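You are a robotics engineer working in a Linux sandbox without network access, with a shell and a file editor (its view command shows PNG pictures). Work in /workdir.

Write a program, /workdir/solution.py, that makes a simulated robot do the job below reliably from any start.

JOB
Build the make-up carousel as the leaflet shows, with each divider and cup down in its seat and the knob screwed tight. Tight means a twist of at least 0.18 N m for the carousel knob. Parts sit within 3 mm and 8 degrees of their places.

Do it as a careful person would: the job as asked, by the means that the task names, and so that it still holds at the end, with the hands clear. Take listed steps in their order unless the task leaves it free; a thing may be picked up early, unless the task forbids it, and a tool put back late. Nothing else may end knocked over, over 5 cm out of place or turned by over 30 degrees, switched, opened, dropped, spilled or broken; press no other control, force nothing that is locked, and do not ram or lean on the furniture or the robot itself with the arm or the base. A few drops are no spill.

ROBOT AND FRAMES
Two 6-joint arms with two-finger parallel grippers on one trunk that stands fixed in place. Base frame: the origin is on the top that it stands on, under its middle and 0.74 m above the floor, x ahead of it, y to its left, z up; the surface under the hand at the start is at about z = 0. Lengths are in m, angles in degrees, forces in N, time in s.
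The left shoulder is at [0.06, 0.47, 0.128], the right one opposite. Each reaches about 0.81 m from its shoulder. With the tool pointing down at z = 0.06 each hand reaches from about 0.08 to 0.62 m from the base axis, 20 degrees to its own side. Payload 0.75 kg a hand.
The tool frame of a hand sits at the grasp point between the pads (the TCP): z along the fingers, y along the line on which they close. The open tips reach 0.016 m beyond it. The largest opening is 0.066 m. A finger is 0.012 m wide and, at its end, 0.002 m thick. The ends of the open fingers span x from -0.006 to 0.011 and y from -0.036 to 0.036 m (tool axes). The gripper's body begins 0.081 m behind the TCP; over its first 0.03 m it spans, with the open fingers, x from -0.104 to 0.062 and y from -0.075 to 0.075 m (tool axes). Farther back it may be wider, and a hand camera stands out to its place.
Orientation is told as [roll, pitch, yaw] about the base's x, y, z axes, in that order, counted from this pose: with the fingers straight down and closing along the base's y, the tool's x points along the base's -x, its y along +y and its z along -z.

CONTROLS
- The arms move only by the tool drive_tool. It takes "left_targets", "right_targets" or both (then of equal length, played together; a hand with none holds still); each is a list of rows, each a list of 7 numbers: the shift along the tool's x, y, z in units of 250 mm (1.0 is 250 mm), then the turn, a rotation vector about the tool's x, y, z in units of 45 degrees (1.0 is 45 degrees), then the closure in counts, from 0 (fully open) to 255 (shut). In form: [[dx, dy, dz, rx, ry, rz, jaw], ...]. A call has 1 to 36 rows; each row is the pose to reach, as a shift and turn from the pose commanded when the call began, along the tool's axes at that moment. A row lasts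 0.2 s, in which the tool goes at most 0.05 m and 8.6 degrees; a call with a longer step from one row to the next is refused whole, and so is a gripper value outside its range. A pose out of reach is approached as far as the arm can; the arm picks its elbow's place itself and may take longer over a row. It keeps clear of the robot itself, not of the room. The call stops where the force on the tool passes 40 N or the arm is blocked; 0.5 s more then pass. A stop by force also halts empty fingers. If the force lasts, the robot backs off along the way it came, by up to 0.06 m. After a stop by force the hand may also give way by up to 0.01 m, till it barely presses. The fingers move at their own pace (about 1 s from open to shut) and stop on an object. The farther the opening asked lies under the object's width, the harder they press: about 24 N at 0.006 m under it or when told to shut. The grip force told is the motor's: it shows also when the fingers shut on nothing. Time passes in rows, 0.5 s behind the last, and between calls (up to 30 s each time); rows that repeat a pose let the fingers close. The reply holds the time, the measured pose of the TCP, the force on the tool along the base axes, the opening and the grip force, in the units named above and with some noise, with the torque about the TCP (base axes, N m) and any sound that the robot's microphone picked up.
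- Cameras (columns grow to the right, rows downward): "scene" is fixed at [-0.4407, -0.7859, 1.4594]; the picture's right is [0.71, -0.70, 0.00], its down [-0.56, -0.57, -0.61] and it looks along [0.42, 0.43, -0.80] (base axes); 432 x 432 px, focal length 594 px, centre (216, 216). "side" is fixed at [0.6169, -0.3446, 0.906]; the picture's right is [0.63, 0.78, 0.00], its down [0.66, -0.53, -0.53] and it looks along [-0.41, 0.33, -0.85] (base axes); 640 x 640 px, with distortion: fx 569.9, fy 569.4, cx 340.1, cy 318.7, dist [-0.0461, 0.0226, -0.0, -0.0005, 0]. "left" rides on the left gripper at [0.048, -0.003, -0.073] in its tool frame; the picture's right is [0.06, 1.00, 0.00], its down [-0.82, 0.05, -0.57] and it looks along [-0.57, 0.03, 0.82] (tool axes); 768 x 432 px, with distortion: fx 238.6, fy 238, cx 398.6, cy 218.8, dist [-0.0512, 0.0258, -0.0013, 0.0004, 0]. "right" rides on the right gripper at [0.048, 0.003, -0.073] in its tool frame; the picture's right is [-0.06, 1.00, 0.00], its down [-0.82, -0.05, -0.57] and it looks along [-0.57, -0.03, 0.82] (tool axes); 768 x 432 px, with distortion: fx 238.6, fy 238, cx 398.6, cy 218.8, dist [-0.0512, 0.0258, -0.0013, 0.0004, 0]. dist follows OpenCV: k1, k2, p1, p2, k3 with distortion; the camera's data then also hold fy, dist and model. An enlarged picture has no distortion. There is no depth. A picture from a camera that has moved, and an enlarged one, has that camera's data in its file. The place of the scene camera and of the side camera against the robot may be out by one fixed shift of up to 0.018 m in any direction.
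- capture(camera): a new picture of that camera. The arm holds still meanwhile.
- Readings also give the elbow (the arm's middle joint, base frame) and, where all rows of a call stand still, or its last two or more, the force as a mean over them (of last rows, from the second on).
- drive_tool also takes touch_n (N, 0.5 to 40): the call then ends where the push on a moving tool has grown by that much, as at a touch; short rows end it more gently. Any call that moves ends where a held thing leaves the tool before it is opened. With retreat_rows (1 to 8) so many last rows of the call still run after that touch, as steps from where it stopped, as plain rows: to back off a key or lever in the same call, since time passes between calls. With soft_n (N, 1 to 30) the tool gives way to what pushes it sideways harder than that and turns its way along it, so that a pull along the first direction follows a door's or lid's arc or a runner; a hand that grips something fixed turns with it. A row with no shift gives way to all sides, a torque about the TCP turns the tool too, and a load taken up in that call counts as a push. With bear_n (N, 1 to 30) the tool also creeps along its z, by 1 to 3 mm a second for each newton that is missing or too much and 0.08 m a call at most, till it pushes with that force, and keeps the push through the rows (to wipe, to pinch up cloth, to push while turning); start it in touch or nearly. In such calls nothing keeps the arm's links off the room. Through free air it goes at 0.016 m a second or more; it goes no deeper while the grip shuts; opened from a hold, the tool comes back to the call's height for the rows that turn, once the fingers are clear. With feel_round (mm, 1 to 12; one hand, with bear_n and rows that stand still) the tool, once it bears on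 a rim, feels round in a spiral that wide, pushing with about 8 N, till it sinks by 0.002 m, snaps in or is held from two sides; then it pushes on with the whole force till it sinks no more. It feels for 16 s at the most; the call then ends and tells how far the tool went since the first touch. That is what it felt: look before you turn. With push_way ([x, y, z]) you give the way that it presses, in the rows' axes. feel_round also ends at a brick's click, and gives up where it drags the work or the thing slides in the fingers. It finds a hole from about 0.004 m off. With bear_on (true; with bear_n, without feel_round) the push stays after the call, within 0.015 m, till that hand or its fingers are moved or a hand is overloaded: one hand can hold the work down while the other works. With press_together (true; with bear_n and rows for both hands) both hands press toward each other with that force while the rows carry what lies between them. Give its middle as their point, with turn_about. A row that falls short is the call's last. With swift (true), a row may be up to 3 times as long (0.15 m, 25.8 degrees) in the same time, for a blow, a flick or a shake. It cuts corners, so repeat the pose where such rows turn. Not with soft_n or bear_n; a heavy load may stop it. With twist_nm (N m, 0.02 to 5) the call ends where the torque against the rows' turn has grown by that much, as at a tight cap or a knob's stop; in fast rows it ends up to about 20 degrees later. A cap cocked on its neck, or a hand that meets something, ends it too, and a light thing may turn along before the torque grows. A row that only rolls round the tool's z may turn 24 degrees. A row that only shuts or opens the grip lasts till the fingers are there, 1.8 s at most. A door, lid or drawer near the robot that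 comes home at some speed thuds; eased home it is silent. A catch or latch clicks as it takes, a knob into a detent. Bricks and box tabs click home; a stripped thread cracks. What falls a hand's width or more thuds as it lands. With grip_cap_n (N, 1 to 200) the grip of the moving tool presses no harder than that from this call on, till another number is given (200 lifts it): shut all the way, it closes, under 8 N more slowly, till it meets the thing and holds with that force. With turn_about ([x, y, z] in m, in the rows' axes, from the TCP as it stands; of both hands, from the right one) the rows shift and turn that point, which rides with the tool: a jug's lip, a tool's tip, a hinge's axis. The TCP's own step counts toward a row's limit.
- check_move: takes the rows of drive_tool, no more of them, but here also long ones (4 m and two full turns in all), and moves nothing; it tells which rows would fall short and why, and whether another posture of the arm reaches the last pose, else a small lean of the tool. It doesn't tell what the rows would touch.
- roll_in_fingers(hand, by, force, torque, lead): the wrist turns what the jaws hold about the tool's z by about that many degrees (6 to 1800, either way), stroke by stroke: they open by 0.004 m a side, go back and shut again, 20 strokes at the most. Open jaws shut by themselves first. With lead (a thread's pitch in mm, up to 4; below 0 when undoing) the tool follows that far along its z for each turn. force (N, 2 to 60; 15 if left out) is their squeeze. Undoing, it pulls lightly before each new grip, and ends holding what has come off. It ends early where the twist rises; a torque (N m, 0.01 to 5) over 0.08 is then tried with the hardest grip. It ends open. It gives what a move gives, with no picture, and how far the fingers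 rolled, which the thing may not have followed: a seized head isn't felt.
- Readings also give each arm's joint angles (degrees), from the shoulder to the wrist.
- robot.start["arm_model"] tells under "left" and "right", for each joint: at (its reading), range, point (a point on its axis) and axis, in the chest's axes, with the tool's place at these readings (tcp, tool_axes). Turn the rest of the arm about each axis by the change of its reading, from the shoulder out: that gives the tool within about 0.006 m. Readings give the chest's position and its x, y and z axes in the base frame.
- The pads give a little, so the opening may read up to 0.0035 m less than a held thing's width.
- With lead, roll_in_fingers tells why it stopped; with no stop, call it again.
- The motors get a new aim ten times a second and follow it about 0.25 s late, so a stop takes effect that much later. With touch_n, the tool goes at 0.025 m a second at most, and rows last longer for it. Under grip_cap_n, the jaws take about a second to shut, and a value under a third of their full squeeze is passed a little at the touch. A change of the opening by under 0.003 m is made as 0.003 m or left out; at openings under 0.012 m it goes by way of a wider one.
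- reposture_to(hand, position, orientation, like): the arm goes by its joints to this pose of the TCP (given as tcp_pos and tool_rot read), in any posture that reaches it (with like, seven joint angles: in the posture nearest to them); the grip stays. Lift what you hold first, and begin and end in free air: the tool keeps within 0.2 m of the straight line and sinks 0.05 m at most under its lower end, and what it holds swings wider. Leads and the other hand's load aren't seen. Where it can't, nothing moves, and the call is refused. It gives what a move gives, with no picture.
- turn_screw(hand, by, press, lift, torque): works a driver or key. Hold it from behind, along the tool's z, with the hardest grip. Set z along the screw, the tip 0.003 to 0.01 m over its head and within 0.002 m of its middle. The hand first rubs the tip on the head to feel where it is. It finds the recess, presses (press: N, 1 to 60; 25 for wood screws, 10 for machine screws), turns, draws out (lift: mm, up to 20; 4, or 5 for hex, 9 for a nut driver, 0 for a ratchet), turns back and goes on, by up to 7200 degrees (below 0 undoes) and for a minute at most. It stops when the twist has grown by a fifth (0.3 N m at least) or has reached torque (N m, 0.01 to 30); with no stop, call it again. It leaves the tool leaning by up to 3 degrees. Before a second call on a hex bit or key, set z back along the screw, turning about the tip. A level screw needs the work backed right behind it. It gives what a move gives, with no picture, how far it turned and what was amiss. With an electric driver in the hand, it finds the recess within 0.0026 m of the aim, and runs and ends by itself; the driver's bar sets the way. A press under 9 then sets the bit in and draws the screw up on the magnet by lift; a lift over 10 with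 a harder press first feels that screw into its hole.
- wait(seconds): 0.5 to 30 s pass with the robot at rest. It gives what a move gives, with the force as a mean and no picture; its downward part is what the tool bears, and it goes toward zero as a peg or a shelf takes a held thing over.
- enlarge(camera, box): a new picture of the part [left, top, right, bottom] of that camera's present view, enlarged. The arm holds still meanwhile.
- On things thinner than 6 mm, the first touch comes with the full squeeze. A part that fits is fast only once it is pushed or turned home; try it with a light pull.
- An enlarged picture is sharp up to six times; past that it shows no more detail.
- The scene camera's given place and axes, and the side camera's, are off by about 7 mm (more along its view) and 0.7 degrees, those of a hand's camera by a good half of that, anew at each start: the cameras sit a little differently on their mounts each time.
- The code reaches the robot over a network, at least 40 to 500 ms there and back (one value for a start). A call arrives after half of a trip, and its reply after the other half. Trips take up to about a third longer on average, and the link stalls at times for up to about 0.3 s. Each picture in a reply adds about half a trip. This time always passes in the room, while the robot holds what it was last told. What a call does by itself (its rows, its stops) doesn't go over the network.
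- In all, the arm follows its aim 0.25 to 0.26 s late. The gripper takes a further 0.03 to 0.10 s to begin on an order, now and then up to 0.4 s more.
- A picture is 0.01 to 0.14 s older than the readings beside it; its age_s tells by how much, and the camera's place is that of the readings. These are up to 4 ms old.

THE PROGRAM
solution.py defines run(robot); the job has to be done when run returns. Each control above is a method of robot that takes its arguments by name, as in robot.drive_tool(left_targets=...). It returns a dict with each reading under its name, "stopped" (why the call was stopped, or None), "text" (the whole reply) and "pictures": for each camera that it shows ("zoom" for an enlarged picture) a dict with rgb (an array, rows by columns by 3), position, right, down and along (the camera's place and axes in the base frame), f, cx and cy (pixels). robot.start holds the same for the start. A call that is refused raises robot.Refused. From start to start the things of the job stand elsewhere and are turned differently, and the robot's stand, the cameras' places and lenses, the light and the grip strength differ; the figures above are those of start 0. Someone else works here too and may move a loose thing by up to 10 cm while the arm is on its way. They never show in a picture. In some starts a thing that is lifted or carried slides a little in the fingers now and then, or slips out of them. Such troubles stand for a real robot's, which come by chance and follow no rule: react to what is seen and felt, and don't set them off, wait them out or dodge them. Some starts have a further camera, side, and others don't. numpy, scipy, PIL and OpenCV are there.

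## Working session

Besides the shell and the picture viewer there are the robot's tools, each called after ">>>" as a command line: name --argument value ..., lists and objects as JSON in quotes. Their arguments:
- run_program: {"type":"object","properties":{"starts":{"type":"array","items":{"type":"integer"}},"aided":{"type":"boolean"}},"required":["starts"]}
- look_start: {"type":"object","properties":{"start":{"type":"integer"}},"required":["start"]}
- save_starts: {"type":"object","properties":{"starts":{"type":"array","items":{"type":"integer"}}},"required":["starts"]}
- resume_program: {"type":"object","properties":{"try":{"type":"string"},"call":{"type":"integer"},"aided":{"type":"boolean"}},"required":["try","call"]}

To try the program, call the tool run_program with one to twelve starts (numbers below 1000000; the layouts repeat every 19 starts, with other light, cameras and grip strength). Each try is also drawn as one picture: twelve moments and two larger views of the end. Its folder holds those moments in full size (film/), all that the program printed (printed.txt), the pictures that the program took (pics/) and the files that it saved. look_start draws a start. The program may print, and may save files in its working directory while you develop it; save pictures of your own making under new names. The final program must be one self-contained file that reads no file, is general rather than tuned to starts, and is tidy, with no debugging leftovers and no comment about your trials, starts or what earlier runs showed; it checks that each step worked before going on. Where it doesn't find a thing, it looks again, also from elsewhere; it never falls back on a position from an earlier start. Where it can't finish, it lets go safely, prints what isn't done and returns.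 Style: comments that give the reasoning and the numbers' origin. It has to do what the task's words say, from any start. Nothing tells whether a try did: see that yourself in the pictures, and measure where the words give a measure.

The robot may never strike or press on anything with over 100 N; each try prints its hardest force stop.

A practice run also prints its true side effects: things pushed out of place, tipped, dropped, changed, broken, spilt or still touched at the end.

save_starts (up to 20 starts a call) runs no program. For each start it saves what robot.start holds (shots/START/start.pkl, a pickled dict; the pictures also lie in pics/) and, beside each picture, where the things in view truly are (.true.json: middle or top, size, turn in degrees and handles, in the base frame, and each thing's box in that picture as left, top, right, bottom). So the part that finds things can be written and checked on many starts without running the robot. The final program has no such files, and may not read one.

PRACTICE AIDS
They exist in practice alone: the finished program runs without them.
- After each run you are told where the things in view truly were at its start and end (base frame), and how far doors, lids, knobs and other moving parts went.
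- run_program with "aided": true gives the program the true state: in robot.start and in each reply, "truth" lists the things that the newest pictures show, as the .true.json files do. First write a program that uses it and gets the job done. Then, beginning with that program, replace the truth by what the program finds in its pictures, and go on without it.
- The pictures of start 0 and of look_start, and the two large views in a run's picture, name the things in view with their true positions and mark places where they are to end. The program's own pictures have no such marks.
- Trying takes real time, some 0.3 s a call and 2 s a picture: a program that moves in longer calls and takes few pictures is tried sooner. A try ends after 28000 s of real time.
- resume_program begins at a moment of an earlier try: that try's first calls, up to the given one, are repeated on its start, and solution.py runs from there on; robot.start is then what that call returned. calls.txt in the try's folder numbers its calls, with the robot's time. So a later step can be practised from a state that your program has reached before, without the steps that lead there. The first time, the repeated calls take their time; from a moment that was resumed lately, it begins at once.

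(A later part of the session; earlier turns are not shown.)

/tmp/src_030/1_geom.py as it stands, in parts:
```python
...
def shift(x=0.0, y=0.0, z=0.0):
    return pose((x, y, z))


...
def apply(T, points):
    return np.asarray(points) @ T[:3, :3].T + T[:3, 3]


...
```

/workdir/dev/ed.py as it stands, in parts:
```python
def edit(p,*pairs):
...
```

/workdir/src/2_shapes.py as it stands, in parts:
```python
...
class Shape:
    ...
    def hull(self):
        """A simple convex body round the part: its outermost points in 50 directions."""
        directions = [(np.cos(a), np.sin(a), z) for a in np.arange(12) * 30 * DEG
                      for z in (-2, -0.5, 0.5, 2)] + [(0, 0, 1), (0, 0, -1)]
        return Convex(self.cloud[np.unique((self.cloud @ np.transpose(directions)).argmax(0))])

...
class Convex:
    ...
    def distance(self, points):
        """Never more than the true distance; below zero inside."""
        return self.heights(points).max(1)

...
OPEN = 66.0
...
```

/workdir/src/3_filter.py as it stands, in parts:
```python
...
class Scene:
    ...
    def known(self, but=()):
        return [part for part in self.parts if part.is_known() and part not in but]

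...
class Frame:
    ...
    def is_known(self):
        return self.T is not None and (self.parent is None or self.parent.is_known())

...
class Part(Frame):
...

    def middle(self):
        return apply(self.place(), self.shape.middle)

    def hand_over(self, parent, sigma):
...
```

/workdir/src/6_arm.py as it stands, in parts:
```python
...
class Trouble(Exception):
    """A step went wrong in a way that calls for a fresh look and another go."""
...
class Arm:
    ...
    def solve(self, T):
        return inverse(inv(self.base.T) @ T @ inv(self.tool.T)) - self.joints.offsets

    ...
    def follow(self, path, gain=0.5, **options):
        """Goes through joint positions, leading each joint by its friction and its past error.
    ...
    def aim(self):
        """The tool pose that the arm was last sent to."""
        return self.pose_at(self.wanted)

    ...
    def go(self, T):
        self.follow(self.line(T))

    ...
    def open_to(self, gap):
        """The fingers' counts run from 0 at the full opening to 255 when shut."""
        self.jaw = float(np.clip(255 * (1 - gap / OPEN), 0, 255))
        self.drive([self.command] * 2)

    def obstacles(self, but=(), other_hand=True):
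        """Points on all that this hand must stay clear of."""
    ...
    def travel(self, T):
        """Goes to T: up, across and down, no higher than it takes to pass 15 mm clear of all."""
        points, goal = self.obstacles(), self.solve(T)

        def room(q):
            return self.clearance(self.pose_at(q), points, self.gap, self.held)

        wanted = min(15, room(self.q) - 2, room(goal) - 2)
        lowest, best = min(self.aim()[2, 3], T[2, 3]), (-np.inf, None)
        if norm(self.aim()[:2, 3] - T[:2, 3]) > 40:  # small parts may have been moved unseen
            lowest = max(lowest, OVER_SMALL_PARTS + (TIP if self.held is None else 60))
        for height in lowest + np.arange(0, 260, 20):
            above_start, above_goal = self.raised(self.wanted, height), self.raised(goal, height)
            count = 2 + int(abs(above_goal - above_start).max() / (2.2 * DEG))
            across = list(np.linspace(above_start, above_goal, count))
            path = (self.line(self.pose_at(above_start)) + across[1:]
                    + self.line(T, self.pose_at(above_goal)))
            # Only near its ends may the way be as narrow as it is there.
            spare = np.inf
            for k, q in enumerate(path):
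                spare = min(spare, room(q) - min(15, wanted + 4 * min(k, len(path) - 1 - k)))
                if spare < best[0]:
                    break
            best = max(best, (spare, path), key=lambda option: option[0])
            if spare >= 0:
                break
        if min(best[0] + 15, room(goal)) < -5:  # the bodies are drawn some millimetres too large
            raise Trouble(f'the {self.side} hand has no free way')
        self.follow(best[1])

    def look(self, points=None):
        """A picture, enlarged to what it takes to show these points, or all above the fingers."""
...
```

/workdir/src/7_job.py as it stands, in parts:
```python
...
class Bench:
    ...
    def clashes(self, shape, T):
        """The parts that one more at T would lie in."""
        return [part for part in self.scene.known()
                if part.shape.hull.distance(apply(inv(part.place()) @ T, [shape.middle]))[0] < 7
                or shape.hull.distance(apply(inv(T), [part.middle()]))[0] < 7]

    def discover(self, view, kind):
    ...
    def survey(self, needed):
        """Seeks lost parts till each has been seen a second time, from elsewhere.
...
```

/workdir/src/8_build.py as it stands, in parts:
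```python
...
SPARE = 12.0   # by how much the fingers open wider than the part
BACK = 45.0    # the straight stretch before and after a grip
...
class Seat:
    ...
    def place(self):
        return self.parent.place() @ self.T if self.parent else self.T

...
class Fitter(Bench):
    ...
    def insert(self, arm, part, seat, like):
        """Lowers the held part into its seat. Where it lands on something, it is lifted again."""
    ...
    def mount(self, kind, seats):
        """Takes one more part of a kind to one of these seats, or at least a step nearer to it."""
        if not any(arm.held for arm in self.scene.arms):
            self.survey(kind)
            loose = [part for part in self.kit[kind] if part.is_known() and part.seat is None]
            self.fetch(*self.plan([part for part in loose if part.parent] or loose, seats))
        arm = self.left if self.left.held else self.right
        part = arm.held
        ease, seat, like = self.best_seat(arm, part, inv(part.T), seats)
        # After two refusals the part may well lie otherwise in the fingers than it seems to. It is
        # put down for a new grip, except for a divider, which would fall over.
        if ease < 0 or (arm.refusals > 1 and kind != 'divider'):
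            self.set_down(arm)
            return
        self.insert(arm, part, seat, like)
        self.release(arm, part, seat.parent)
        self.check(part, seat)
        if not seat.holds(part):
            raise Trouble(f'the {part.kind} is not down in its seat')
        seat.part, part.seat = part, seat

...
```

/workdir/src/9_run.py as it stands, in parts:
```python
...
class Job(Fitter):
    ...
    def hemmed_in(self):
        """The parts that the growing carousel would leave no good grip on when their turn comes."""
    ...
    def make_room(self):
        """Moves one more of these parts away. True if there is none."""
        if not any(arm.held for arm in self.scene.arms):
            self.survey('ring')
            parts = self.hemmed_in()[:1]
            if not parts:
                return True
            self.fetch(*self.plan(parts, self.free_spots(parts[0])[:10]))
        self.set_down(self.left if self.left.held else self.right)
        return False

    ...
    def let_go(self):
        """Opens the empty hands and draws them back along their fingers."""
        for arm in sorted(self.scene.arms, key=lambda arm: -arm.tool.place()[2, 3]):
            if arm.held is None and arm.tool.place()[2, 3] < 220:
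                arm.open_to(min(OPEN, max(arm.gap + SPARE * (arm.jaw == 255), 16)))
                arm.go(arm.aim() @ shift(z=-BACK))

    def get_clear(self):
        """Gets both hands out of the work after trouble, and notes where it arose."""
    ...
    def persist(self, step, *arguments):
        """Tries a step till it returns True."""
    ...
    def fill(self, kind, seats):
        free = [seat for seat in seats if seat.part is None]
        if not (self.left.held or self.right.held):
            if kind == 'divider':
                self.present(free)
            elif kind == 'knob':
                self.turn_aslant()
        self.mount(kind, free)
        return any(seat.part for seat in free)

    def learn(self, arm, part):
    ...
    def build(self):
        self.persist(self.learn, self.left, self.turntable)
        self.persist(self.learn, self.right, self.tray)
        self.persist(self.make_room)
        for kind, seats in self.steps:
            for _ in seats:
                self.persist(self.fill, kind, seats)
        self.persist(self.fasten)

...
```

```bash
cd /workdir && cat src/1_geom.py src/2_shapes.py src/4_vision.py; cat build.sh
```

```text
import contextlib
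import functools
import itertools

import cv2
import numpy as np
from numpy.linalg import inv, norm
from scipy.spatial import ConvexHull
from scipy.spatial.transform import Rotation

# ---------------------------------------------------------------------------
# Poses (4 x 4 matrices, lengths in mm) and the arm's kinematics
# ---------------------------------------------------------------------------

DEG = np.pi / 180
IDENTITY = np.eye(4)


def pose(position=(0, 0, 0), rotation=np.eye(3)):
    T = IDENTITY.copy()
    T[:3, :3], T[:3, 3] = rotation, position
    return T


def shift(x=0.0, y=0.0, z=0.0):
    return pose((x, y, z))


def turn(axis, angle):
    """A turn by `angle` radians about the axis 'x', 'y' or 'z'."""
    i, j = {'x': (1, 2), 'y': (2, 0), 'z': (0, 1)}[axis]
    T = IDENTITY.copy()
    T[i, i] = T[j, j] = np.cos(angle)
    T[j, i], T[i, j] = np.sin(angle), -np.sin(angle)
    return T


def from_vector(v):
    """The pose for a shift v[:3] and a rotation vector v[3:]."""
    return pose(v[:3], cv2.Rodrigues(np.array(v[3:], float))[0])


def to_vector(T):
    return np.r_[T[:3, 3], Rotation.from_matrix(T[:3, :3]).as_rotvec()]


def apply(T, points):
    return np.asarray(points) @ T[:3, :3].T + T[:3, 3]


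def adjoint(T):
    """Carries a small motion (shift, turn) from T's own axes to the outer frame."""
    x, y, z = T[:3, 3]
    A = np.zeros((6, 6))
    A[:3, :3] = A[3:, 3:] = T[:3, :3]
    A[:3, 3:] = np.array([[0, -z, y], [z, 0, -x], [-y, x, 0]]) @ T[:3, :3]
    return A


def lean(T):
    """The angle between T's z axis and the z axis of the outer frame."""
    return np.arccos(np.clip(T[2, 2], -1, 1))


def bearing(vector):
    return np.arctan2(vector[1], vector[0])


def spread(xy, z, tilt, yaw):
    """Standard deviations of a pose in its own axes, from mm and degrees."""
    return np.array([xy, xy, z, tilt * DEG, tilt * DEG, yaw * DEG])


FINGERS_DOWN = np.diag([-1.0, 1, -1, 1])
# From arm_model: the shoulders, and the lengths of upper arm, forearm and wrist to TCP.
SHOULDER = {'left': np.array([60.0, 470, 128]), 'right': np.array([60.0, -470, 128])}
UPPER_ARM, FOREARM, HAND_LENGTH = 305.94, 300.0, 199.7
JOINT_AXES = 'zyyzyz'


def joint_frames(q):
    """The frame of each joint, from the shoulder, for the joint angles q."""
    T, frames = IDENTITY, []
    for axis, angle, length in zip(JOINT_AXES, q, (0, 0, UPPER_ARM, FOREARM, 0, 0)):
        link = turn(axis, angle)
        link[2, 3] = length
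        T = T @ link
        frames.append(T)
    return frames


def forward(q):
    """The tool's pose, from the shoulder."""
    return joint_frames(q)[-1] @ shift(z=HAND_LENGTH)


def inverse(T):
    """Joint angles, elbow up, for the tool pose T. Out of reach, the elbow is straight."""
    wrist = T[:3, 3] - T[:3, 2] * HAND_LENGTH
    cosine = (wrist @ wrist - UPPER_ARM**2 - FOREARM**2) / (2 * UPPER_ARM * FOREARM)
    waist, elbow = bearing(wrist), np.arccos(np.clip(cosine, -1, 1))
    shoulder = (np.arctan2(norm(wrist[:2]), wrist[2])
                - np.arctan2(FOREARM * np.sin(elbow), UPPER_ARM + FOREARM * np.cos(elbow)))
    M = (turn('z', waist) @ turn('y', shoulder + elbow)).T[:3, :3] @ T[:3, :3]
    return np.array([waist, shoulder, elbow, np.arctan2(M[1, 2], M[0, 2]),
                     np.arccos(np.clip(M[2, 2], -1, 1)), np.arctan2(M[2, 1], -M[2, 0])])


# ---------------------------------------------------------------------------
# Shapes of the parts and of the hand
# ---------------------------------------------------------------------------

class Shape:
    """A part as sampled edges, to match with pictures, and solids, which hide what is behind.

    Its origin is the middle of its underside and z is its axis. Where an edge borders a narrow
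    top face, `dark` points to the darker side: that tells apart two edges 2 mm from each other.
    """

    def __init__(self, colour, radius, height, symmetry):
        self.colour, self.radius, self.height = colour, radius, height
        self.symmetry = symmetry  # equal positions in one turn about z; 0 for a round part
        self.middle = np.array([0, 0, height / 2])
        self.reach = np.hypot(radius, height / 2)
        self.edges = np.zeros((0, 3, 3))  # per sample: point, tangent, dark
        self.barrels, self.solids = [], []

    def add(self, points, tangents, dark):
        samples = np.stack(np.broadcast_arrays(points, tangents, dark), 1)
        self.edges = np.concatenate([self.edges, samples])

    def circle(self, radius, z, dark=0, at=(0, 0)):
        count = int(14 * np.sqrt(radius))
        angle = np.linspace(0, 2 * np.pi, count, endpoint=False)
        out = np.c_[np.cos(angle), np.sin(angle), np.zeros(count)]
        self.add(out * radius + [*at, z], np.cross([0, 0, 1], out), out * dark)

    def line(self, a, b, dark=(0, 0, 0), copies=1):
        """A straight edge, with copies evenly spaced round z."""
        a, b = np.array(a, float), np.array(b, float)
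        points = np.linspace(a, b, int(2.4 * np.sqrt(norm(b - a))))
        for k in range(copies):
            R = turn('z', 2 * np.pi * k / copies)[:3, :3]
            self.add(points @ R.T, R @ (b - a) / norm(b - a), R @ dark)

    def square(self, half, z, dark=0):
        """The straight stretches of a square with rounded corners."""
        self.line((half, -0.75 * half, z), (half, 0.75 * half, z), (dark, 0, 0), copies=4)

    def tube(self, radius, low, high, bore=0, at=(0, 0), outline=False):
        self.solids.append((through_disc, np.array(at), radius, bore, low, high))
        if outline:
            self.barrels.append((radius, low + 1.5, high - 1.5))

    def block(self, half, low, high, bore=0, at=(0, 0)):
        self.solids.append((through_rectangle, np.array(at), np.array(half), bore, low, high))

    def samples(self, eye):
        """The edge samples that the part itself leaves visible from `eye`."""
        found = [self.edges]
        for radius, low, high in self.barrels:
            graze = np.arccos(radius / max(radius, norm(eye[:2])))
            for angle in bearing(eye) + np.array([graze, -graze]):
                side = np.zeros((int(2.4 * np.sqrt(high - low)), 3, 3))
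                side[:, 0, :2] = radius * np.cos(angle), radius * np.sin(angle)
                side[:, 0, 2], side[:, 1, 2] = np.linspace(low, high, len(side)), 1
                found.append(side)
        found = np.concatenate(found)
        return found[~self.hides(found[:, 0], eye)]

    def cloud(self):
        """Points about 5 mm apart on the edges and walls, to keep the hand away from."""
        points = [self.edges[:, 0]]
        for through, at, outer, _, low, high in self.solids:
            angle = np.linspace(0, 2 * np.pi, 8 + int(np.max(outer)), endpoint=False)
            out = np.c_[np.cos(angle), np.sin(angle)] + 1e-6
            wall = at + out * through(0 * out, out, outer)[1][:, None]
            points += [np.c_[wall, np.full(len(wall), z)] for z in np.arange(high, low, -8)]
        points = np.concatenate(points)
        return points[np.unique(np.round(points / 4), axis=0, return_index=True)[1]]

    def hull(self):
        """A simple convex body round the part: its outermost points in 50 directions."""
        directions = [(np.cos(a), np.sin(a), z) for a in np.arange(12) * 30 * DEG
                      for z in (-2, -0.5, 0.5, 2)] + [(0, 0, 1), (0, 0, -1)]
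        return Convex(self.cloud[np.unique((self.cloud @ np.transpose(directions)).argmax(0))])

    def hides(self, points, eye, grow=-0.25):
        """Which points lie behind a solid. Solids shrink a little so as not to hide their edges."""
        rays = eye - points
        rays[abs(rays) < 1e-6] = 1e-6
        hidden = np.zeros(len(points), bool)
        for through, at, outer, bore, low, high in self.solids:
            flat = points[:, :2] - at, rays[:, :2]
            enter, leave = through(*flat, outer + grow)
            ends = (np.array([[low - grow], [high + grow]]) - points[:, 2]) / rays[:, 2]
            enter = np.maximum(np.maximum(enter, ends.min(0)), 0)
            leave = np.minimum(np.minimum(leave, ends.max(0)), 1)
            hit = enter < leave
            if bore:
                bore_enter, bore_leave = through(*flat, bore - grow)
                hit &= (bore_enter > enter) | (bore_leave < leave)
            hidden |= hit
        return hidden


def through_disc(start, ray, radius):
    """Where along each ray it enters and leaves a disc round the origin."""
    a, b = (ray * ray).sum(1), (start * ray).sum(1)
    root = np.sqrt(np.maximum(b * b - a * ((start * start).sum(1) - radius**2), 0))
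    return (-b - root) / a, (-b + root) / a


def through_rectangle(start, ray, half):
    a, b = (-half - start) / ray, (half - start) / ray
    return np.minimum(a, b).max(1), np.maximum(a, b).min(1)


# The parts' measures are taken from enlarged pictures. Chamfered rims show 0.6 mm under the top.

def foot_shape():
    shape = Shape('white', 68, 51, 0)
    shape.circle(68, 0)
    shape.circle(66.2, 12, dark=1)
    shape.tube(66.2, 0, 12)
    shape.tube(6, 12, 50.5, outline=True)  # the pin
    shape.circle(4, 51)
    return shape


def ring_shape():
    shape = Shape('dark', 21, 9, 0)
    for radius, z in (21, 0), (21, 9), (7.5, 9), (6.5, 8):
        shape.circle(radius, z)
    shape.tube(21, 0, 9, bore=7.5)
    shape.tube(21, 0, 8, bore=6.5)
    return shape


def tray_shape(radius, rim, height):
    """The floor and the rim, 2 mm wide, of the turntable, the cup tray and the dish."""
    shape = Shape('pink', radius, height, 4)
    shape.circle(radius, rim, dark=1)
    shape.circle(radius - 2.05, rim, dark=-1)
    shape.circle(radius, 0.3)
    shape.circle(radius - 2.05, FLOOR)
    shape.tube(radius, 0, rim, bore=radius - 2.05)
    shape.tube(radius, 0, FLOOR)
    return shape


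def turntable_shape():
    shape = tray_shape(85, 15.4, 146)
    shape.circle(15.9, 29.4, dark=1)
    shape.tube(15.9, 13, 29.4, outline=True)
    for side in 1, -1:  # the rails of the four slots
        shape.line((19, side * 2.47, 13.6), (79, side * 2.47, 13.6), (0, -side, 0), copies=4)
        shape.line((19, side * 5.26, 13.6), (79, side * 5.26, 13.6), (0, side, 0), copies=4)
        shape.block((83, 1.4), 0, 13.6, at=(0, side * 3.87))
        shape.block((1.4, 83), 0, 13.6, at=(side * 3.87, 0))
    for low in 33, 81:  # the post
        shape.line((5.8, 5.8, low), (5.8, 5.8, low + 46), copies=4)
    shape.square(4.5, 133, dark=1)
    shape.block((5.8, 5.8), 0, 131.5)
    shape.tube(2.95, 133, 146, outline=True)  # the stud
    shape.circle(2, 146)
    return shape


def with_hub(shape):
    """Adds the square hub of the cup tray and the dish."""
    shape.square(11.05, shape.height, dark=1)
    shape.square(6.25, shape.height, dark=-1)
    shape.line((10.5, 10.5, 5), (10.5, 10.5, shape.height - 1), copies=4)
    shape.block((10.5, 10.5), 0, shape.height, bore=6.25)
    return shape


def cup_tray_shape():
    shape = with_hub(tray_shape(74, 11.4, 20))
    for seat in itertools.product((SEAT, -SEAT), repeat=2):
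        shape.circle(19.05, 12.6, dark=1, at=seat)
        shape.circle(16.6, 12.6, dark=-1, at=seat)
        shape.tube(19.05, 0, 12.6, bore=16.6, at=seat)
    return shape


def sleeve_shape():
    shape = Shape('cream', 15, 34, 4)
    for half, z in (11, 34), (7.3, 34), (6.3, 33), (11, 0), (7.3, 0), (6.3, 1):
        shape.square(half, z)
    shape.line((10.5, 10.5, 2), (10.5, 10.5, 32), copies=4)
    shape.block((10.5, 10.5), 0, 34, bore=7.3)
    shape.block((10.5, 10.5), 1, 33, bore=6.3)
    return shape


def divider_shape():
    shape = Shape('cream', 31.5, 58, 2)
    for side in 1, -1:
        shape.line((side * 31.4, 1.9, 6), (side * 31.4, 1.9, 52), copies=2)
    for z in 0.2, 57.8:
        shape.line((-25, 1.9, z), (25, 1.9, z), copies=2)
    shape.block((31.4, 1.9), 0.2, 57.8)
    return shape


def cup_shape():
    shape = Shape('green', 16, 46, 0)
    shape.circle(16, 46, dark=1)
    shape.circle(14.4, 46, dark=-1)
    shape.circle(16, 1)
    shape.circle(14.4, FLOOR)
    shape.tube(16, 1, 46, bore=14.4, outline=True)
    shape.tube(15, 1, FLOOR)
    return shape


def knob_shape():
    shape = Shape('gold', 15, 31, 0)
    for radius, z in (10.4, 0), (10.4, 14.5), (15, 17.1), (15, 28.2):
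        shape.circle(radius, z)
    shape.tube(10.4, 0, 16, outline=True)
    shape.tube(15, 17.1, 28.2, outline=True)
    shape.tube(10, 28, 30)  # the dome
    return shape


FLOOR = 3.0             # thickness of the trays' floors
SEAT = 50 / np.sqrt(2)  # the cups' seats lie 50 mm out, on the hub's diagonals
SHAPES = {'foot': foot_shape(), 'ring': ring_shape(), 'turntable': turntable_shape(),
          'sleeve': sleeve_shape(), 'divider': divider_shape(), 'cup tray': cup_tray_shape(),
          'cup': cup_shape(), 'dish': with_hub(tray_shape(28, 9.4, 16)), 'knob': knob_shape()}


class Convex:
    """The convex hull of some corners, as the planes of its faces."""

    def __init__(self, corners):
        self.corners = np.array(corners, float)
        self.planes = np.unique(ConvexHull(self.corners).equations.round(4), axis=0)

    def cloud(self):
        """Points on the lines between the corners."""
        pairs = itertools.combinations(self.corners, 2)
        return np.vstack([np.linspace(a, b, 2 + int(norm(b - a) / 25)) for a, b in pairs])

    def heights(self, points):
        return points @ self.planes[:, :3].T + self.planes[:, 3]

    def distance(self, points):
        """Never more than the true distance; below zero inside."""
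        return self.heights(points).max(1)

    def hides(self, points, eye, grow):
        start, end = self.heights(points) - grow, self.heights(eye) - grow
        with np.errstate(divide='ignore', invalid='ignore'):
            crossing = start / (start - end)
        enter = np.where(start > 0, np.where(end > 0, 2, crossing), 0).max(1)
        return enter < np.where((start <= 0) & (end > 0), crossing, 1).min(1)


def box(x, y, z):
    return Convex(list(itertools.product(x, y, z)))


# The hand in its tool frame, within the envelope of the robot's description, as pictures show it.
TIP = 16.0
OPEN = 66.0
HAND_BODY = [box((-24, 24), (-77, 77), (-120, -79)),     # rail
             box((-44, 27), (-26, 26), (-140, -80)),     # housing
             box((-116, -44), (-25, 25), (-136, -82)),   # box on the far side
             box((-32, 32), (-32, 32), (-230, -140))]    # wrist
HAND_CAMERA = box((20, 63), (-12, 12), (-98, -71))
# A finger is a wedge. Each section is z, the ends in x, and its inner and outer face from the pad.
FINGER_SECTIONS = [(TIP, -6.5, 6.5, 0, 3), (-40, -24, 20, 5, 25), (-54, -28, 28, 6, 26),
                   (-80, -24, 24, 6, 26)]
FINGERS = {sign: [Convex([(x, sign * y, z) for z, x0, x1, y0, y1 in pair
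                          for x in (x0, x1) for y in (y0, y1)])
                  for pair in zip(FINGER_SECTIONS, FINGER_SECTIONS[1:])] for sign in (1, -1)}


def finger_bodies(gap):
    """The convex pieces of both fingers, each with its offset in the tool frame."""
    return [(piece, np.array([0, sign * gap / 2, 0]))
            for sign in (1, -1) for piece in FINGERS[sign]]


def hand_bodies(gap):
    return finger_bodies(gap) + [(body, np.zeros(3)) for body in HAND_BODY + [HAND_CAMERA]]


# ---------------------------------------------------------------------------
# Matching a shape's edges with a picture
# ---------------------------------------------------------------------------

# Brightness and two colour differences; the latter count more, as shadows leave them alone.
CHANNELS = np.array([[1 / 3, 1 / 3, 1 / 3], [2, -2, 0], [0, -1.5, 1.5]], np.float32)
CLEAR_EDGE = 0.05  # relative change per pixel of an edge that stands well out of the grain


def camera_pose(picture):
    axes = np.c_[picture['right'], picture['down'], picture['along']]
    return pose(1000 * np.array(picture['position']), Rotation.from_matrix(axes).as_matrix())


class Image:
    """An enlarged picture, which has no distortion. Poses here are in the camera's axes."""

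    def __init__(self, picture):
        self.rgb = cv2.GaussianBlur(picture['rgb'].astype(np.float32), (0, 0), 0.7)
        self.f = picture['f']
        self.centre = np.array([picture['cx'], picture['cy']]) - 0.5
        self.size = np.array(self.rgb.shape[1::-1])
        self.cells = {}

    def project(self, points):
        return self.f * points[..., :2] / np.maximum(points[..., 2:], 1) + self.centre

    def inside(self, pixels, margin=4):
        return ((pixels > margin) & (pixels < self.size - margin)).all(-1)

    def trace(self, samples, T):
        """Each sample's pixel, and the normal of its edge there, pointing to the dark side."""
        points = apply(T, samples[:, 0])
        pixels = self.project(points)
        along, dark = (self.project(points + 0.1 * samples[:, k] @ T[:3, :3].T) - pixels
                       for k in (1, 2))
        normals = along[:, ::-1] * [1, -1] / (norm(along, axis=1)[:, None] + 1e-9)
        return pixels, normals * np.where((normals * dark).sum(1) < 0, -1, 1)[:, None]

    def find_edges(self, samples, T, reach):
        """Per sample: the edge found within `reach` px, its normal, offset and clearness (0..1)."""
        pixels, normals = self.trace(samples, T)
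        steps = np.arange(-reach - 1, reach + 1.1, 0.5)
        across = pixels[:, None] + steps[:, None] * normals[:, None]
        profile = 0
        for k in (-1.5, 0, 1.5):
            at = (across + k * normals[:, None, ::-1] * [1, -1]).astype(np.float32)
            profile += cv2.remap(self.rgb, at, None, cv2.INTER_LINEAR,
                                 borderMode=cv2.BORDER_REPLICATE) / 3
        slope = (profile[:, 2:] - profile[:, :-2]) / (profile.mean(1, keepdims=True) + 12)
        slope, steps = slope @ CHANNELS.T, steps[1:-1]
        slope[samples[:, 2].any(1)[:, None] & (slope[..., 0] > 0), 0] = 0
        strength = norm(slope, axis=2)
        before, here, after = strength[:, :-2], strength[:, 1:-1], strength[:, 2:]
        peaks = here * ((here > before) & (here >= after))
        best = (np.sqrt(peaks) * np.exp(-0.85 * (steps[1:-1] / reach)**2)).argmax(1)
        a, b, c, peak = (v[np.arange(len(best)), best] for v in (before, here, after, peaks))
        offset = steps[best + 1] + 0.25 * (a - c) / np.minimum(a - 2 * b + c, -1e-6) * (peak > 0)
        clear = np.clip((peak / CLEAR_EDGE - 0.25) / 0.75, 0, 1)
        return pixels + offset[:, None] * normals, normals, offset, clear

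    def equations(self, points, edges, T, tolerance):
        """The normal equations A x = b for the motion x that lays the points on their edges."""
        found, normals, _, clear = edges
        seen = apply(T, points)
        miss = ((found - self.project(seen)) * normals).sum(1)
        pull = np.c_[normals, -(normals * seen[:, :2]).sum(1) / seen[:, 2]] * self.f / seen[:, 2:]
        pull = pull @ T[:3, :3]
        J = np.c_[pull, np.cross(points, pull)]
        weighted = J.T * clear / (1 + (miss / tolerance)**2)**2
        return weighted @ J, weighted @ miss

    def fit(self, samples, T, expected, information, reaches):
        """Moves the pose T onto the picture's edges, held weakly to the `expected` pose."""
        for reach in reaches:
            edges = self.find_edges(samples, T, reach)
            for _ in range(3):
                A, b = self.equations(samples[:, 0], edges, T, reach / 2)
                trust = min(1, 3 / reach)**2  # far matches are often the wrong edge
                b = trust * b + information @ to_vector(inv(T) @ expected)
                T = T @ from_vector(np.linalg.solve(trust * A + information, b))
        return T

    def support(self, samples, T):
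        """The share of the samples that lie on an edge of the picture."""
        _, _, offset, clear = self.find_edges(samples, T, 3)
        return np.mean(clear * np.exp(-(offset / 1.3)**2))

    def directions(self):
        """For eight directions of the normal: how clear an edge of that direction is, per pixel."""
        level = cv2.blur(self.rgb, (9, 9)) + 12
        dx, dy = ((cv2.Sobel(self.rgb, -1, *order, scale=1 / 8) / level) @ CHANNELS.T
                  for order in ((1, 0), (0, 1)))
        cos2, sin2 = (cv2.GaussianBlur(v.sum(2), (0, 0), 1) for v in (dx**2 - dy**2, 2 * dx * dy))
        energy = np.hypot(cos2, sin2) + 1e-9
        clear = np.clip(np.sqrt(energy) / CLEAR_EDGE - 0.3, 0, 1)
        return [clear * np.maximum((cos2 * np.cos(a) + sin2 * np.sin(a)) / energy, 0)**2
                for a in np.arange(8, dtype=np.float32) * np.float32(np.pi / 4)]

    def coarse(self, cell):
        """The same in cells of so many pixels, which forgives an edge for being a cell off."""
        if cell not in self.cells:
            kernel = np.ones((cell + 1, cell + 1))
            self.cells[cell] = np.array([
                cv2.GaussianBlur(cv2.dilate(layer, kernel)[::cell, ::cell], (0, 0), 0.6)
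                for layer in self.directions])
        return self.cells[cell]

    def slide(self, samples, T, cell, reach):
        """Shifts the samples' outline by up to `reach` px: the best match, and the pose for it."""
        layers = self.coarse(cell)
        pixels, normals = self.trace(samples[::1 + len(samples) // 150], T)
        layer = np.round(np.arctan2(normals[:, 1], normals[:, 0]) * 8 / np.pi).astype(int) % 8
        steps = np.arange(-int(reach / cell + 1), int(reach / cell + 1) + 1)
        columns, rows = (np.clip(np.round(pixels[:, k, None] / cell).astype(int) + steps,
                                 0, layers.shape[2 - k] - 1) for k in (0, 1))
        match = layers[layer[:, None, None], rows[:, :, None], columns[:, None, :]].mean(0)
        row, column = np.unravel_index(match.argmax(), match.shape)
        depth = apply(T, samples[:, 0].mean(0))[2]
        return match[row, column], shift(*steps[[column, row]] * cell * depth / self.f) @ T

#!/bin/bash
# build.sh [final] : joins src/*.py into solution.py, with the development tail unless "final"
cd /workdir; cat src/[0-9]*.py > solution.py; [ "$1" = final ] || cat dev/tail.py $1 >> solution.py
python3 -c "import sys; sys.dont_write_bytecode=True; import solution"
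```

```bash
cd /workdir && cat > /tmp/e1.py <<'EOF'
import sys
sys.path.insert(0,'dev')
from ed import edit
edit('src/9_run.py',
("""                arm.open_to(min(OPEN, max(arm.gap + SPARE * (arm.jaw == 255), 16)))
                arm.go(arm.aim() @ shift(z=-BACK))
""",
"""                arm.open_to(min(OPEN, max(arm.gap + SPARE * (arm.jaw == 255), 16)))
                with contextlib.suppress(Trouble):  # part of the way will do
                    arm.go(arm.aim() @ shift(z=-BACK))
"""),
("""            self.survey('ring')
            parts = self.hemmed_in()[:1]
""",
"""            self.survey('turntable')
            parts = self.hemmed_in()[:1]
"""),
("""        free = [seat for seat in seats if seat.part is None]
        if not (self.left.held or self.right.held):
            if kind == 'divider':
""",
"""        free = [seat for seat in seats if seat.part is None]
        held = self.left.held or self.right.held
        # Till the turntable is on, the foot may yet be moved to where it hems other parts in.
        if held.kind != kind if held else self.turntable.seat is None and self.hemmed_in():
            self.make_room()
            return False
        if not held:
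            if kind == 'divider':
"""),
("""        self.persist(self.make_room)
""", """        self.persist(self.make_room)
"""),
)
edit('src/6_arm.py',
("""        points, goal = self.obstacles(), self.solve(T)

        def room(q):""",
"""        points, goal = self.obstacles(), self.solve(T)
        self.failures.append(T)  # till it has been reached

        def room(q):"""),
("""            raise Trouble(f'the {self.side} hand has no free way')
        self.follow(best[1])
""",
"""            raise Trouble(f'the {self.side} hand has no free way')
        self.follow(best[1])
        self.failures.pop()
"""))
edit('src/7_job.py',
('''        """The parts that one more at T would lie in."""
        return [part for part in self.scene.known()
                if part.shape.hull.distance(apply(inv(part.place()) @ T, [shape.middle]))[0] < 7
                or shape.hull.distance(apply(inv(T), [part.middle()]))[0] < 7]
''',
'''        """The parts that one more at T would lie in. A small one may have fallen into a tray."""
        small = shape.colour in ('dark', 'green', 'gold')
        return [part for part in self.scene.known() if not (small and part.shape.colour == 'pink')
                if part.shape.hull.distance(apply(inv(part.place()) @ T, [shape.middle]))[0] < 7
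                or shape.hull.distance(apply(inv(T), [part.middle()]))[0] < 7]
'''))
EOF
python3 /tmp/e1.py && cat dev/tail.py | head -120
```

```text
# ======================= development only =======================
import pickle as _pk, os as _os, time as _time, sys as _sys
np.set_printoptions(precision=2, suppress=True, linewidth=200)
_S = dict(n=0, view=None, notes=[], t0=_time.process_time())
def _log(*a):
    with open('dev.log', 'a') as f: print(*a, file=f)
def _flush():
    v = _S['view']
    if v is None: return
    im = v.raw[:, :, ::-1].copy()
    for shape, T, col, txt, S in _S['notes']:
        if len(S):
            U = v.project(apply(T, S[:, 0]))
            for u in U: cv2.circle(im, tuple(np.round(np.clip(u, -999, 1999) * 16).astype(int)), 12, col, -1, cv2.LINE_AA, 4)
            cv2.putText(im, txt, tuple(np.clip(U.min(0), 12, 700).astype(int).tolist()), 0, 0.45, col, 1, cv2.LINE_AA)
    cv2.putText(im, f"{_S['n']} {v.arm.side}", (3, 425), 0, 0.6, (255, 255, 255), 2)
    _os.makedirs('v', exist_ok=True); cv2.imwrite(f"v/{_S['n']:03d}.jpg", im, [1, 88]); _S['view'] = None
def _wrap(cls, name):
    def deco(f):
        orig = getattr(cls, name); setattr(cls, name, lambda *a, **k: f(orig, *a, **k))
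    return deco
@_wrap(View, '__init__')
def _(o, self, arm, picture):
    _flush(); o(self, arm, picture); self.raw = picture['rgb']; _S.update(n=_S['n'] + 1, view=self, notes=[]); _S['scene'] = arm.scene
    if 'calls' in _S: _snap(f"{_S['n']:03d}")
    _log(f"-- view {_S['n']} {arm.side} f={self.f:.0f} call {_S.get('calls')} cpu {_time.process_time() - _S['t0']:.0f}")
@_wrap(View, 'match')
def _(o, self, part, expected, cov):
    score, T = o(self, part, expected, cov)
    if score is not None:
        S = self.visible(part.shape, T, part)
        _S['notes'].append((part.shape, T, (0, 255, 0) if score >= GOOD_FIT else (0, 0, 255), f'{part.kind} {score:.2f}', S))
        _log(f'   match {part.kind} {score:.2f} n={len(S)} d', to_vector(inv(expected) @ T) / spread(1, 1, 1, 1), 'sd', np.sqrt(np.diag(cov)) / spread(1, 1, 1, 1))
    return score, T
@_wrap(View, 'search')
def _(o, self, kind):
    r = o(self, kind); shape = SHAPES[kind]; done = []
    for k, (sc, T) in enumerate(r):
        W = self.camera.place() @ T; m = apply(W, shape.middle)
        if sc < (0.5 if k else 0.4) or any(norm(m - d) < 12 for d in done): continue
        done.append(m)
        _S['notes'].append((shape, T, (255, 255, 0) if sc >= GOOD_FIT + .05 else (255, 0, 255), f'{kind}? {sc:.2f}', self.visible(shape, T)))
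        _log(f'   search {kind} {sc:.2f}', m.round(), f'lean {lean(W) / DEG:.0f} cov {self.coverage(shape, T):.2f} col {self.colour_share(shape, T):.2f}')
    return r
@_wrap(Part, 'lose')
def _(o, self):
    _log('   LOSE', self.kind, self.middle().round()); o(self)
@_wrap(Scene, 'update')
def _(o, self, camera, part, *a, **k):
    r = o(self, camera, part, *a, **k)
    if not r: _log('   SURPRISE', part.kind)
    return r
import io as _io, zlib as _zl
def _dumps(obj):
    class P(_pk.Pickler):
        def persistent_id(s, o):
            if isinstance(o, Shape): return ('shape', next(k for k, v in SHAPES.items() if v is o))
            if o is _S.get('robot'): return ('robot', 0)
            if isinstance(o, type) and globals().get(o.__name__) is o and o.__module__ == Shape.__module__: return ('class', o.__name__)
            if isinstance(o, np.ndarray) and o.ndim == 3 and o.dtype == np.uint8: return ('none', 0)
    b = _io.BytesIO(); P(b).dump(obj); return _zl.compress(b.getvalue(), 1)
def _loads(data, robot=None):
    class U(_pk.Unpickler):
        def persistent_load(s, p): return {'shape': lambda: SHAPES[p[1]], 'robot': lambda: robot, 'class': lambda: globals()[p[1]], 'none': lambda: None}[p[0]]()
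    return U(_io.BytesIO(_zl.decompress(data))).load()
def _snap(name):
    _os.makedirs('s', exist_ok=True); open(f's/{name}.pkl', 'wb').write(_dumps((_S['calls'], _S['bench'])))
@_wrap(Bench, '__init__')
def _(o, self, robot):
    _S['bench'] = self; _S['robot'] = robot; o(self, robot)
def _things(r):
    t = r.get('truth') or []
    if isinstance(t, dict): t = t.get('things') or [x for v in t.values() for x in (v.get('things', []) if isinstance(v, dict) else v if isinstance(v, list) else [])]
    if 'truth' in r and 'shown' not in _S: _S['shown'] = 1; _log('TRUTH', str(r['truth'])[:300])
    return [x for x in t if isinstance(x, dict) and 'centre' in x]
class _Rec:
    def __init__(s, robot): s.r = robot; s.start = robot.start; s.Refused = robot.Refused; s.f = open('rec.txt', 'w'); s.t = open('truth.txt', 'w'); _S['calls'] = 0
    def __getattr__(s, name):
        def call(**k):
            r = getattr(s.r, name)(**k); _S['calls'] += 1; _S['last'] = r
            if name != 'enlarge': print(repr((_S['calls'], name, {x: v for x, v in k.items() if 'targets' not in x}, {x: v for x, v in r.items() if x not in ('pictures', 'text', 'truth') and 'chest' not in x and 'elbow' not in x})), file=s.f, flush=True)
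            for t in _things(r):
                key = (t['name'], tuple(t['centre']), t.get('tilt'), t.get('yaw'))
                if key not in _S.setdefault('seen', set()):
                    _S['seen'].add(key); print(_S['calls'], t['name'], (1000 * np.array(t['centre'])).round().astype(int).tolist(), 'tilt', t.get('tilt'), 'yaw', t.get('yaw'), file=s.t, flush=True)
            if r.get('stopped'): _log('   STOPPED', _S['calls'], r['stopped'])
            odd = [x for x in r if x not in s.start and x not in ('stopped', 'text', 'pictures', 'truth') and 'mean' not in x and 'joints allow' not in x and 'cy of its own' not in x and 'so far' not in x]
            if odd: _log('   NOTE', _S['calls'], {x: r[x] for x in odd})
            return r
        return call
def _state():
    sc = _S.get('scene')
    if not sc: return
    for a in sc.arms: _log(a.side, 'off', a.joints.offsets / DEG, 'mount', to_vector(inv(a.mount) @ a.camera.T) / spread(1, 1, 1, 1), 'sd', np.sqrt(np.diag(sc.covariance)[a.camera.slots])[:3], 'base', to_vector(inv(a.shoulder) @ a.base.T) / spread(1, 1, 1, 1))
    for p in sc.parts: _log('PART', p.kind, *(() if not p.is_known() else (p.middle(), f'lean {lean(p.place()) / DEG:.1f} yaw {bearing(p.place()[:, 0]) / DEG:.0f}')))
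def _resume(robot):
    """The snapshot, among those embedded as _SNAPS, whose arms stand as robot.start says."""
    import base64
    options = [_loads(base64.b64decode(d), robot) for d in _SNAPS]
    calls, job = min(options, key=lambda o: sum(norm(a.q - inverse(inv(a.shoulder) @ read_pose(robot.start, a.side))) for a in o[1].scene.arms))
    _S.update(calls=calls, bench=job, robot=robot, scene=job.scene)
    for a in job.scene.arms: a.read(robot.start)
    return job
_run = run
def run(robot):
    import traceback
    open('dev.log', 'w').close()
    try: _run(_Rec(robot))
    except Exception: _log(traceback.format_exc())
    finally: _flush(); _state(); _log(f"cpu {_time.process_time() - _S['t0']:.0f}")
def _rel():
    c = _S.get('ins')
    if not c: return ''
    part, seat, like = c
    return f"miss {to_vector(inv(seat.place()) @ part.place() @ inv(like)) / spread(1, 1, 1, 1)}" if part.T is not None else ''
@_wrap(Arm, 'follow')
def _(o, self, path, *a, **k):
    try: return o(self, path, *a, **k)
    finally:
```

```bash
cd /workdir && cat > /tmp/e2.py <<'EOF'
import sys
sys.path.insert(0,'dev')
from ed import edit
edit('src/9_run.py',
("""        if held.kind != kind if held else self.turntable.seat is None and self.hemmed_in():
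            self.make_room()
            return False
""",
"""        if (held.kind != kind if held else self.turntable.seat is None) and not self.make_room():
            return False
"""))
edit('src/8_build.py',
("""        if not any(arm.held for arm in self.scene.arms):
            self.survey(kind)
            loose =""",
"""        self.survey(kind)
        if not any(arm.held for arm in self.scene.arms):
            loose ="""))
edit('src/3_filter.py',
("""    def middle(self):
        return apply(self.place(), self.shape.middle)
""",
"""    def middle(self):
        return apply(self.place(), self.shape.middle) if self.is_known() else self.last_place
"""))
EOF
python3 /tmp/e2.py && sed -n 120,200p dev/tail.py; cat dev/c.sh; ./build.sh; awk 'length>100' src/*.py
```

```text
    finally:
        e = self.tool.place()[:3, 3] - self.pose_at(path[-1])[:3, 3]
        _log(f"   move {_S['calls']} {self.side} n={len(path)} at {self.tool.place()[:3, 3].round(1)} err {e} F {self.reply[self.side + '_force']} gap {self.gap:.1f}", _rel() if self.held else '')
@_wrap(Arm, 'open_to')
def _(o, self, gap):
    o(self, gap); _log(f"   jaw {_S['calls']} {self.side} {gap:.1f} -> {self.gap:.1f} grip {self.reply[self.side + '_gripper_force']}")
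@_wrap(Fitter, 'insert')
def _(o, self, arm, part, seat, like):
    _S['ins'] = part, seat, like; _log('== insert', part.kind, 'in hand', to_vector(part.T @ _S['hold']) / spread(1, 1, 1, 1)); return o(self, arm, part, seat, like)
@_wrap(Fitter, 'check')
def _(o, self, *a):
    r = o(self, *a); _log('   CHECK', _rel()); return r
@_wrap(Fitter, 'fetch')
def _(o, self, arm, part, hold, *a):
    _S['ins'] = None; _S['hold'] = hold; T = part.place() @ hold
    _log('== fetch', part.kind, arm.side, part.middle().round(), f'tilt {180 - lean(hold) / DEG:.0f} q', (arm.solve(T) / DEG).round()); return o(self, arm, part, hold, *a)
@_wrap(Fitter, 'mount')
def _(o, self, kind, *a):
    _snap(f"m{_S['calls']}"); _log('== mount', kind, 'call', _S['calls']); return o(self, kind, *a)
@_wrap(Fitter, 'spin')
def _(o, self, h, a):
    _S['ins'] = None; _snap(f"m{_S['calls']}"); _log('== spin', h.kind, round(a / DEG), 'call', _S['calls']); return o(self, h, a)
@_wrap(Job, 'build')
def _(o, self):
    o(self); _snap(f"m{_S['calls']}"); _log('== built call', _S['calls'])
@_wrap(Job, 'stroke')
def _(o, self, arm, *a):
    r = o(self, arm, *a); _log('== stroke', _S['calls'], r, a[-1], f'q {(arm.q / DEG).round()}', self.knob.seat.miss(self.knob)[0]); return r
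@_wrap(Job, 'fasten')
def _(o, self):
    _S['ins'] = None; _snap(f"m{_S['calls']}"); _log('== fasten call', _S['calls']); return o(self)
@_wrap(Trouble, '__init__')
def _(o, self, *a): _log('!! TROUBLE', *a); o(self, *a)
@_wrap(Arm, 'drive')
def _(o, self, aims, **k):
    q0 = self.q; qa = [inverse(inv(self.shoulder) @ T) for T in [self.command] + aims]; r = o(self, aims, **k)
    with open('arm.txt', 'a') as f:
        print(repr((_S['calls'], self.side, self.reply['time'], self.held and self.held.kind, (q0 / DEG).round(3).tolist(), (np.array(qa) / DEG).round(3).tolist(), (self.q / DEG).round(3).tolist(), self.reply[self.side + '_force'], self.reply[self.side + '_moment'])), file=f)
    return r
@_wrap(Fitter, 'set_down')
def _(o, self, arm):
    _S['ins'] = None; _log('== set down call', _S['calls']); return o(self, arm)
#!/bin/bash
# c.sh RUN : one compact line per start
for d in /workdir/runs/$1_start*; do r=$1/${d##*start}; echo "# $r: $(/workdir/dev/sum.sh $r xxxx 90 | grep -vE '^== (mount|insert|fetch|stroke|fasten|centre|spin turntable)|NOTE|STOPPED.*torque' | sed 's/^ *//' | uniq -c | sed -E 's/^ *1 //; s/^ *//; s/  +/ /g' | tr '\n' ';')"; done
```

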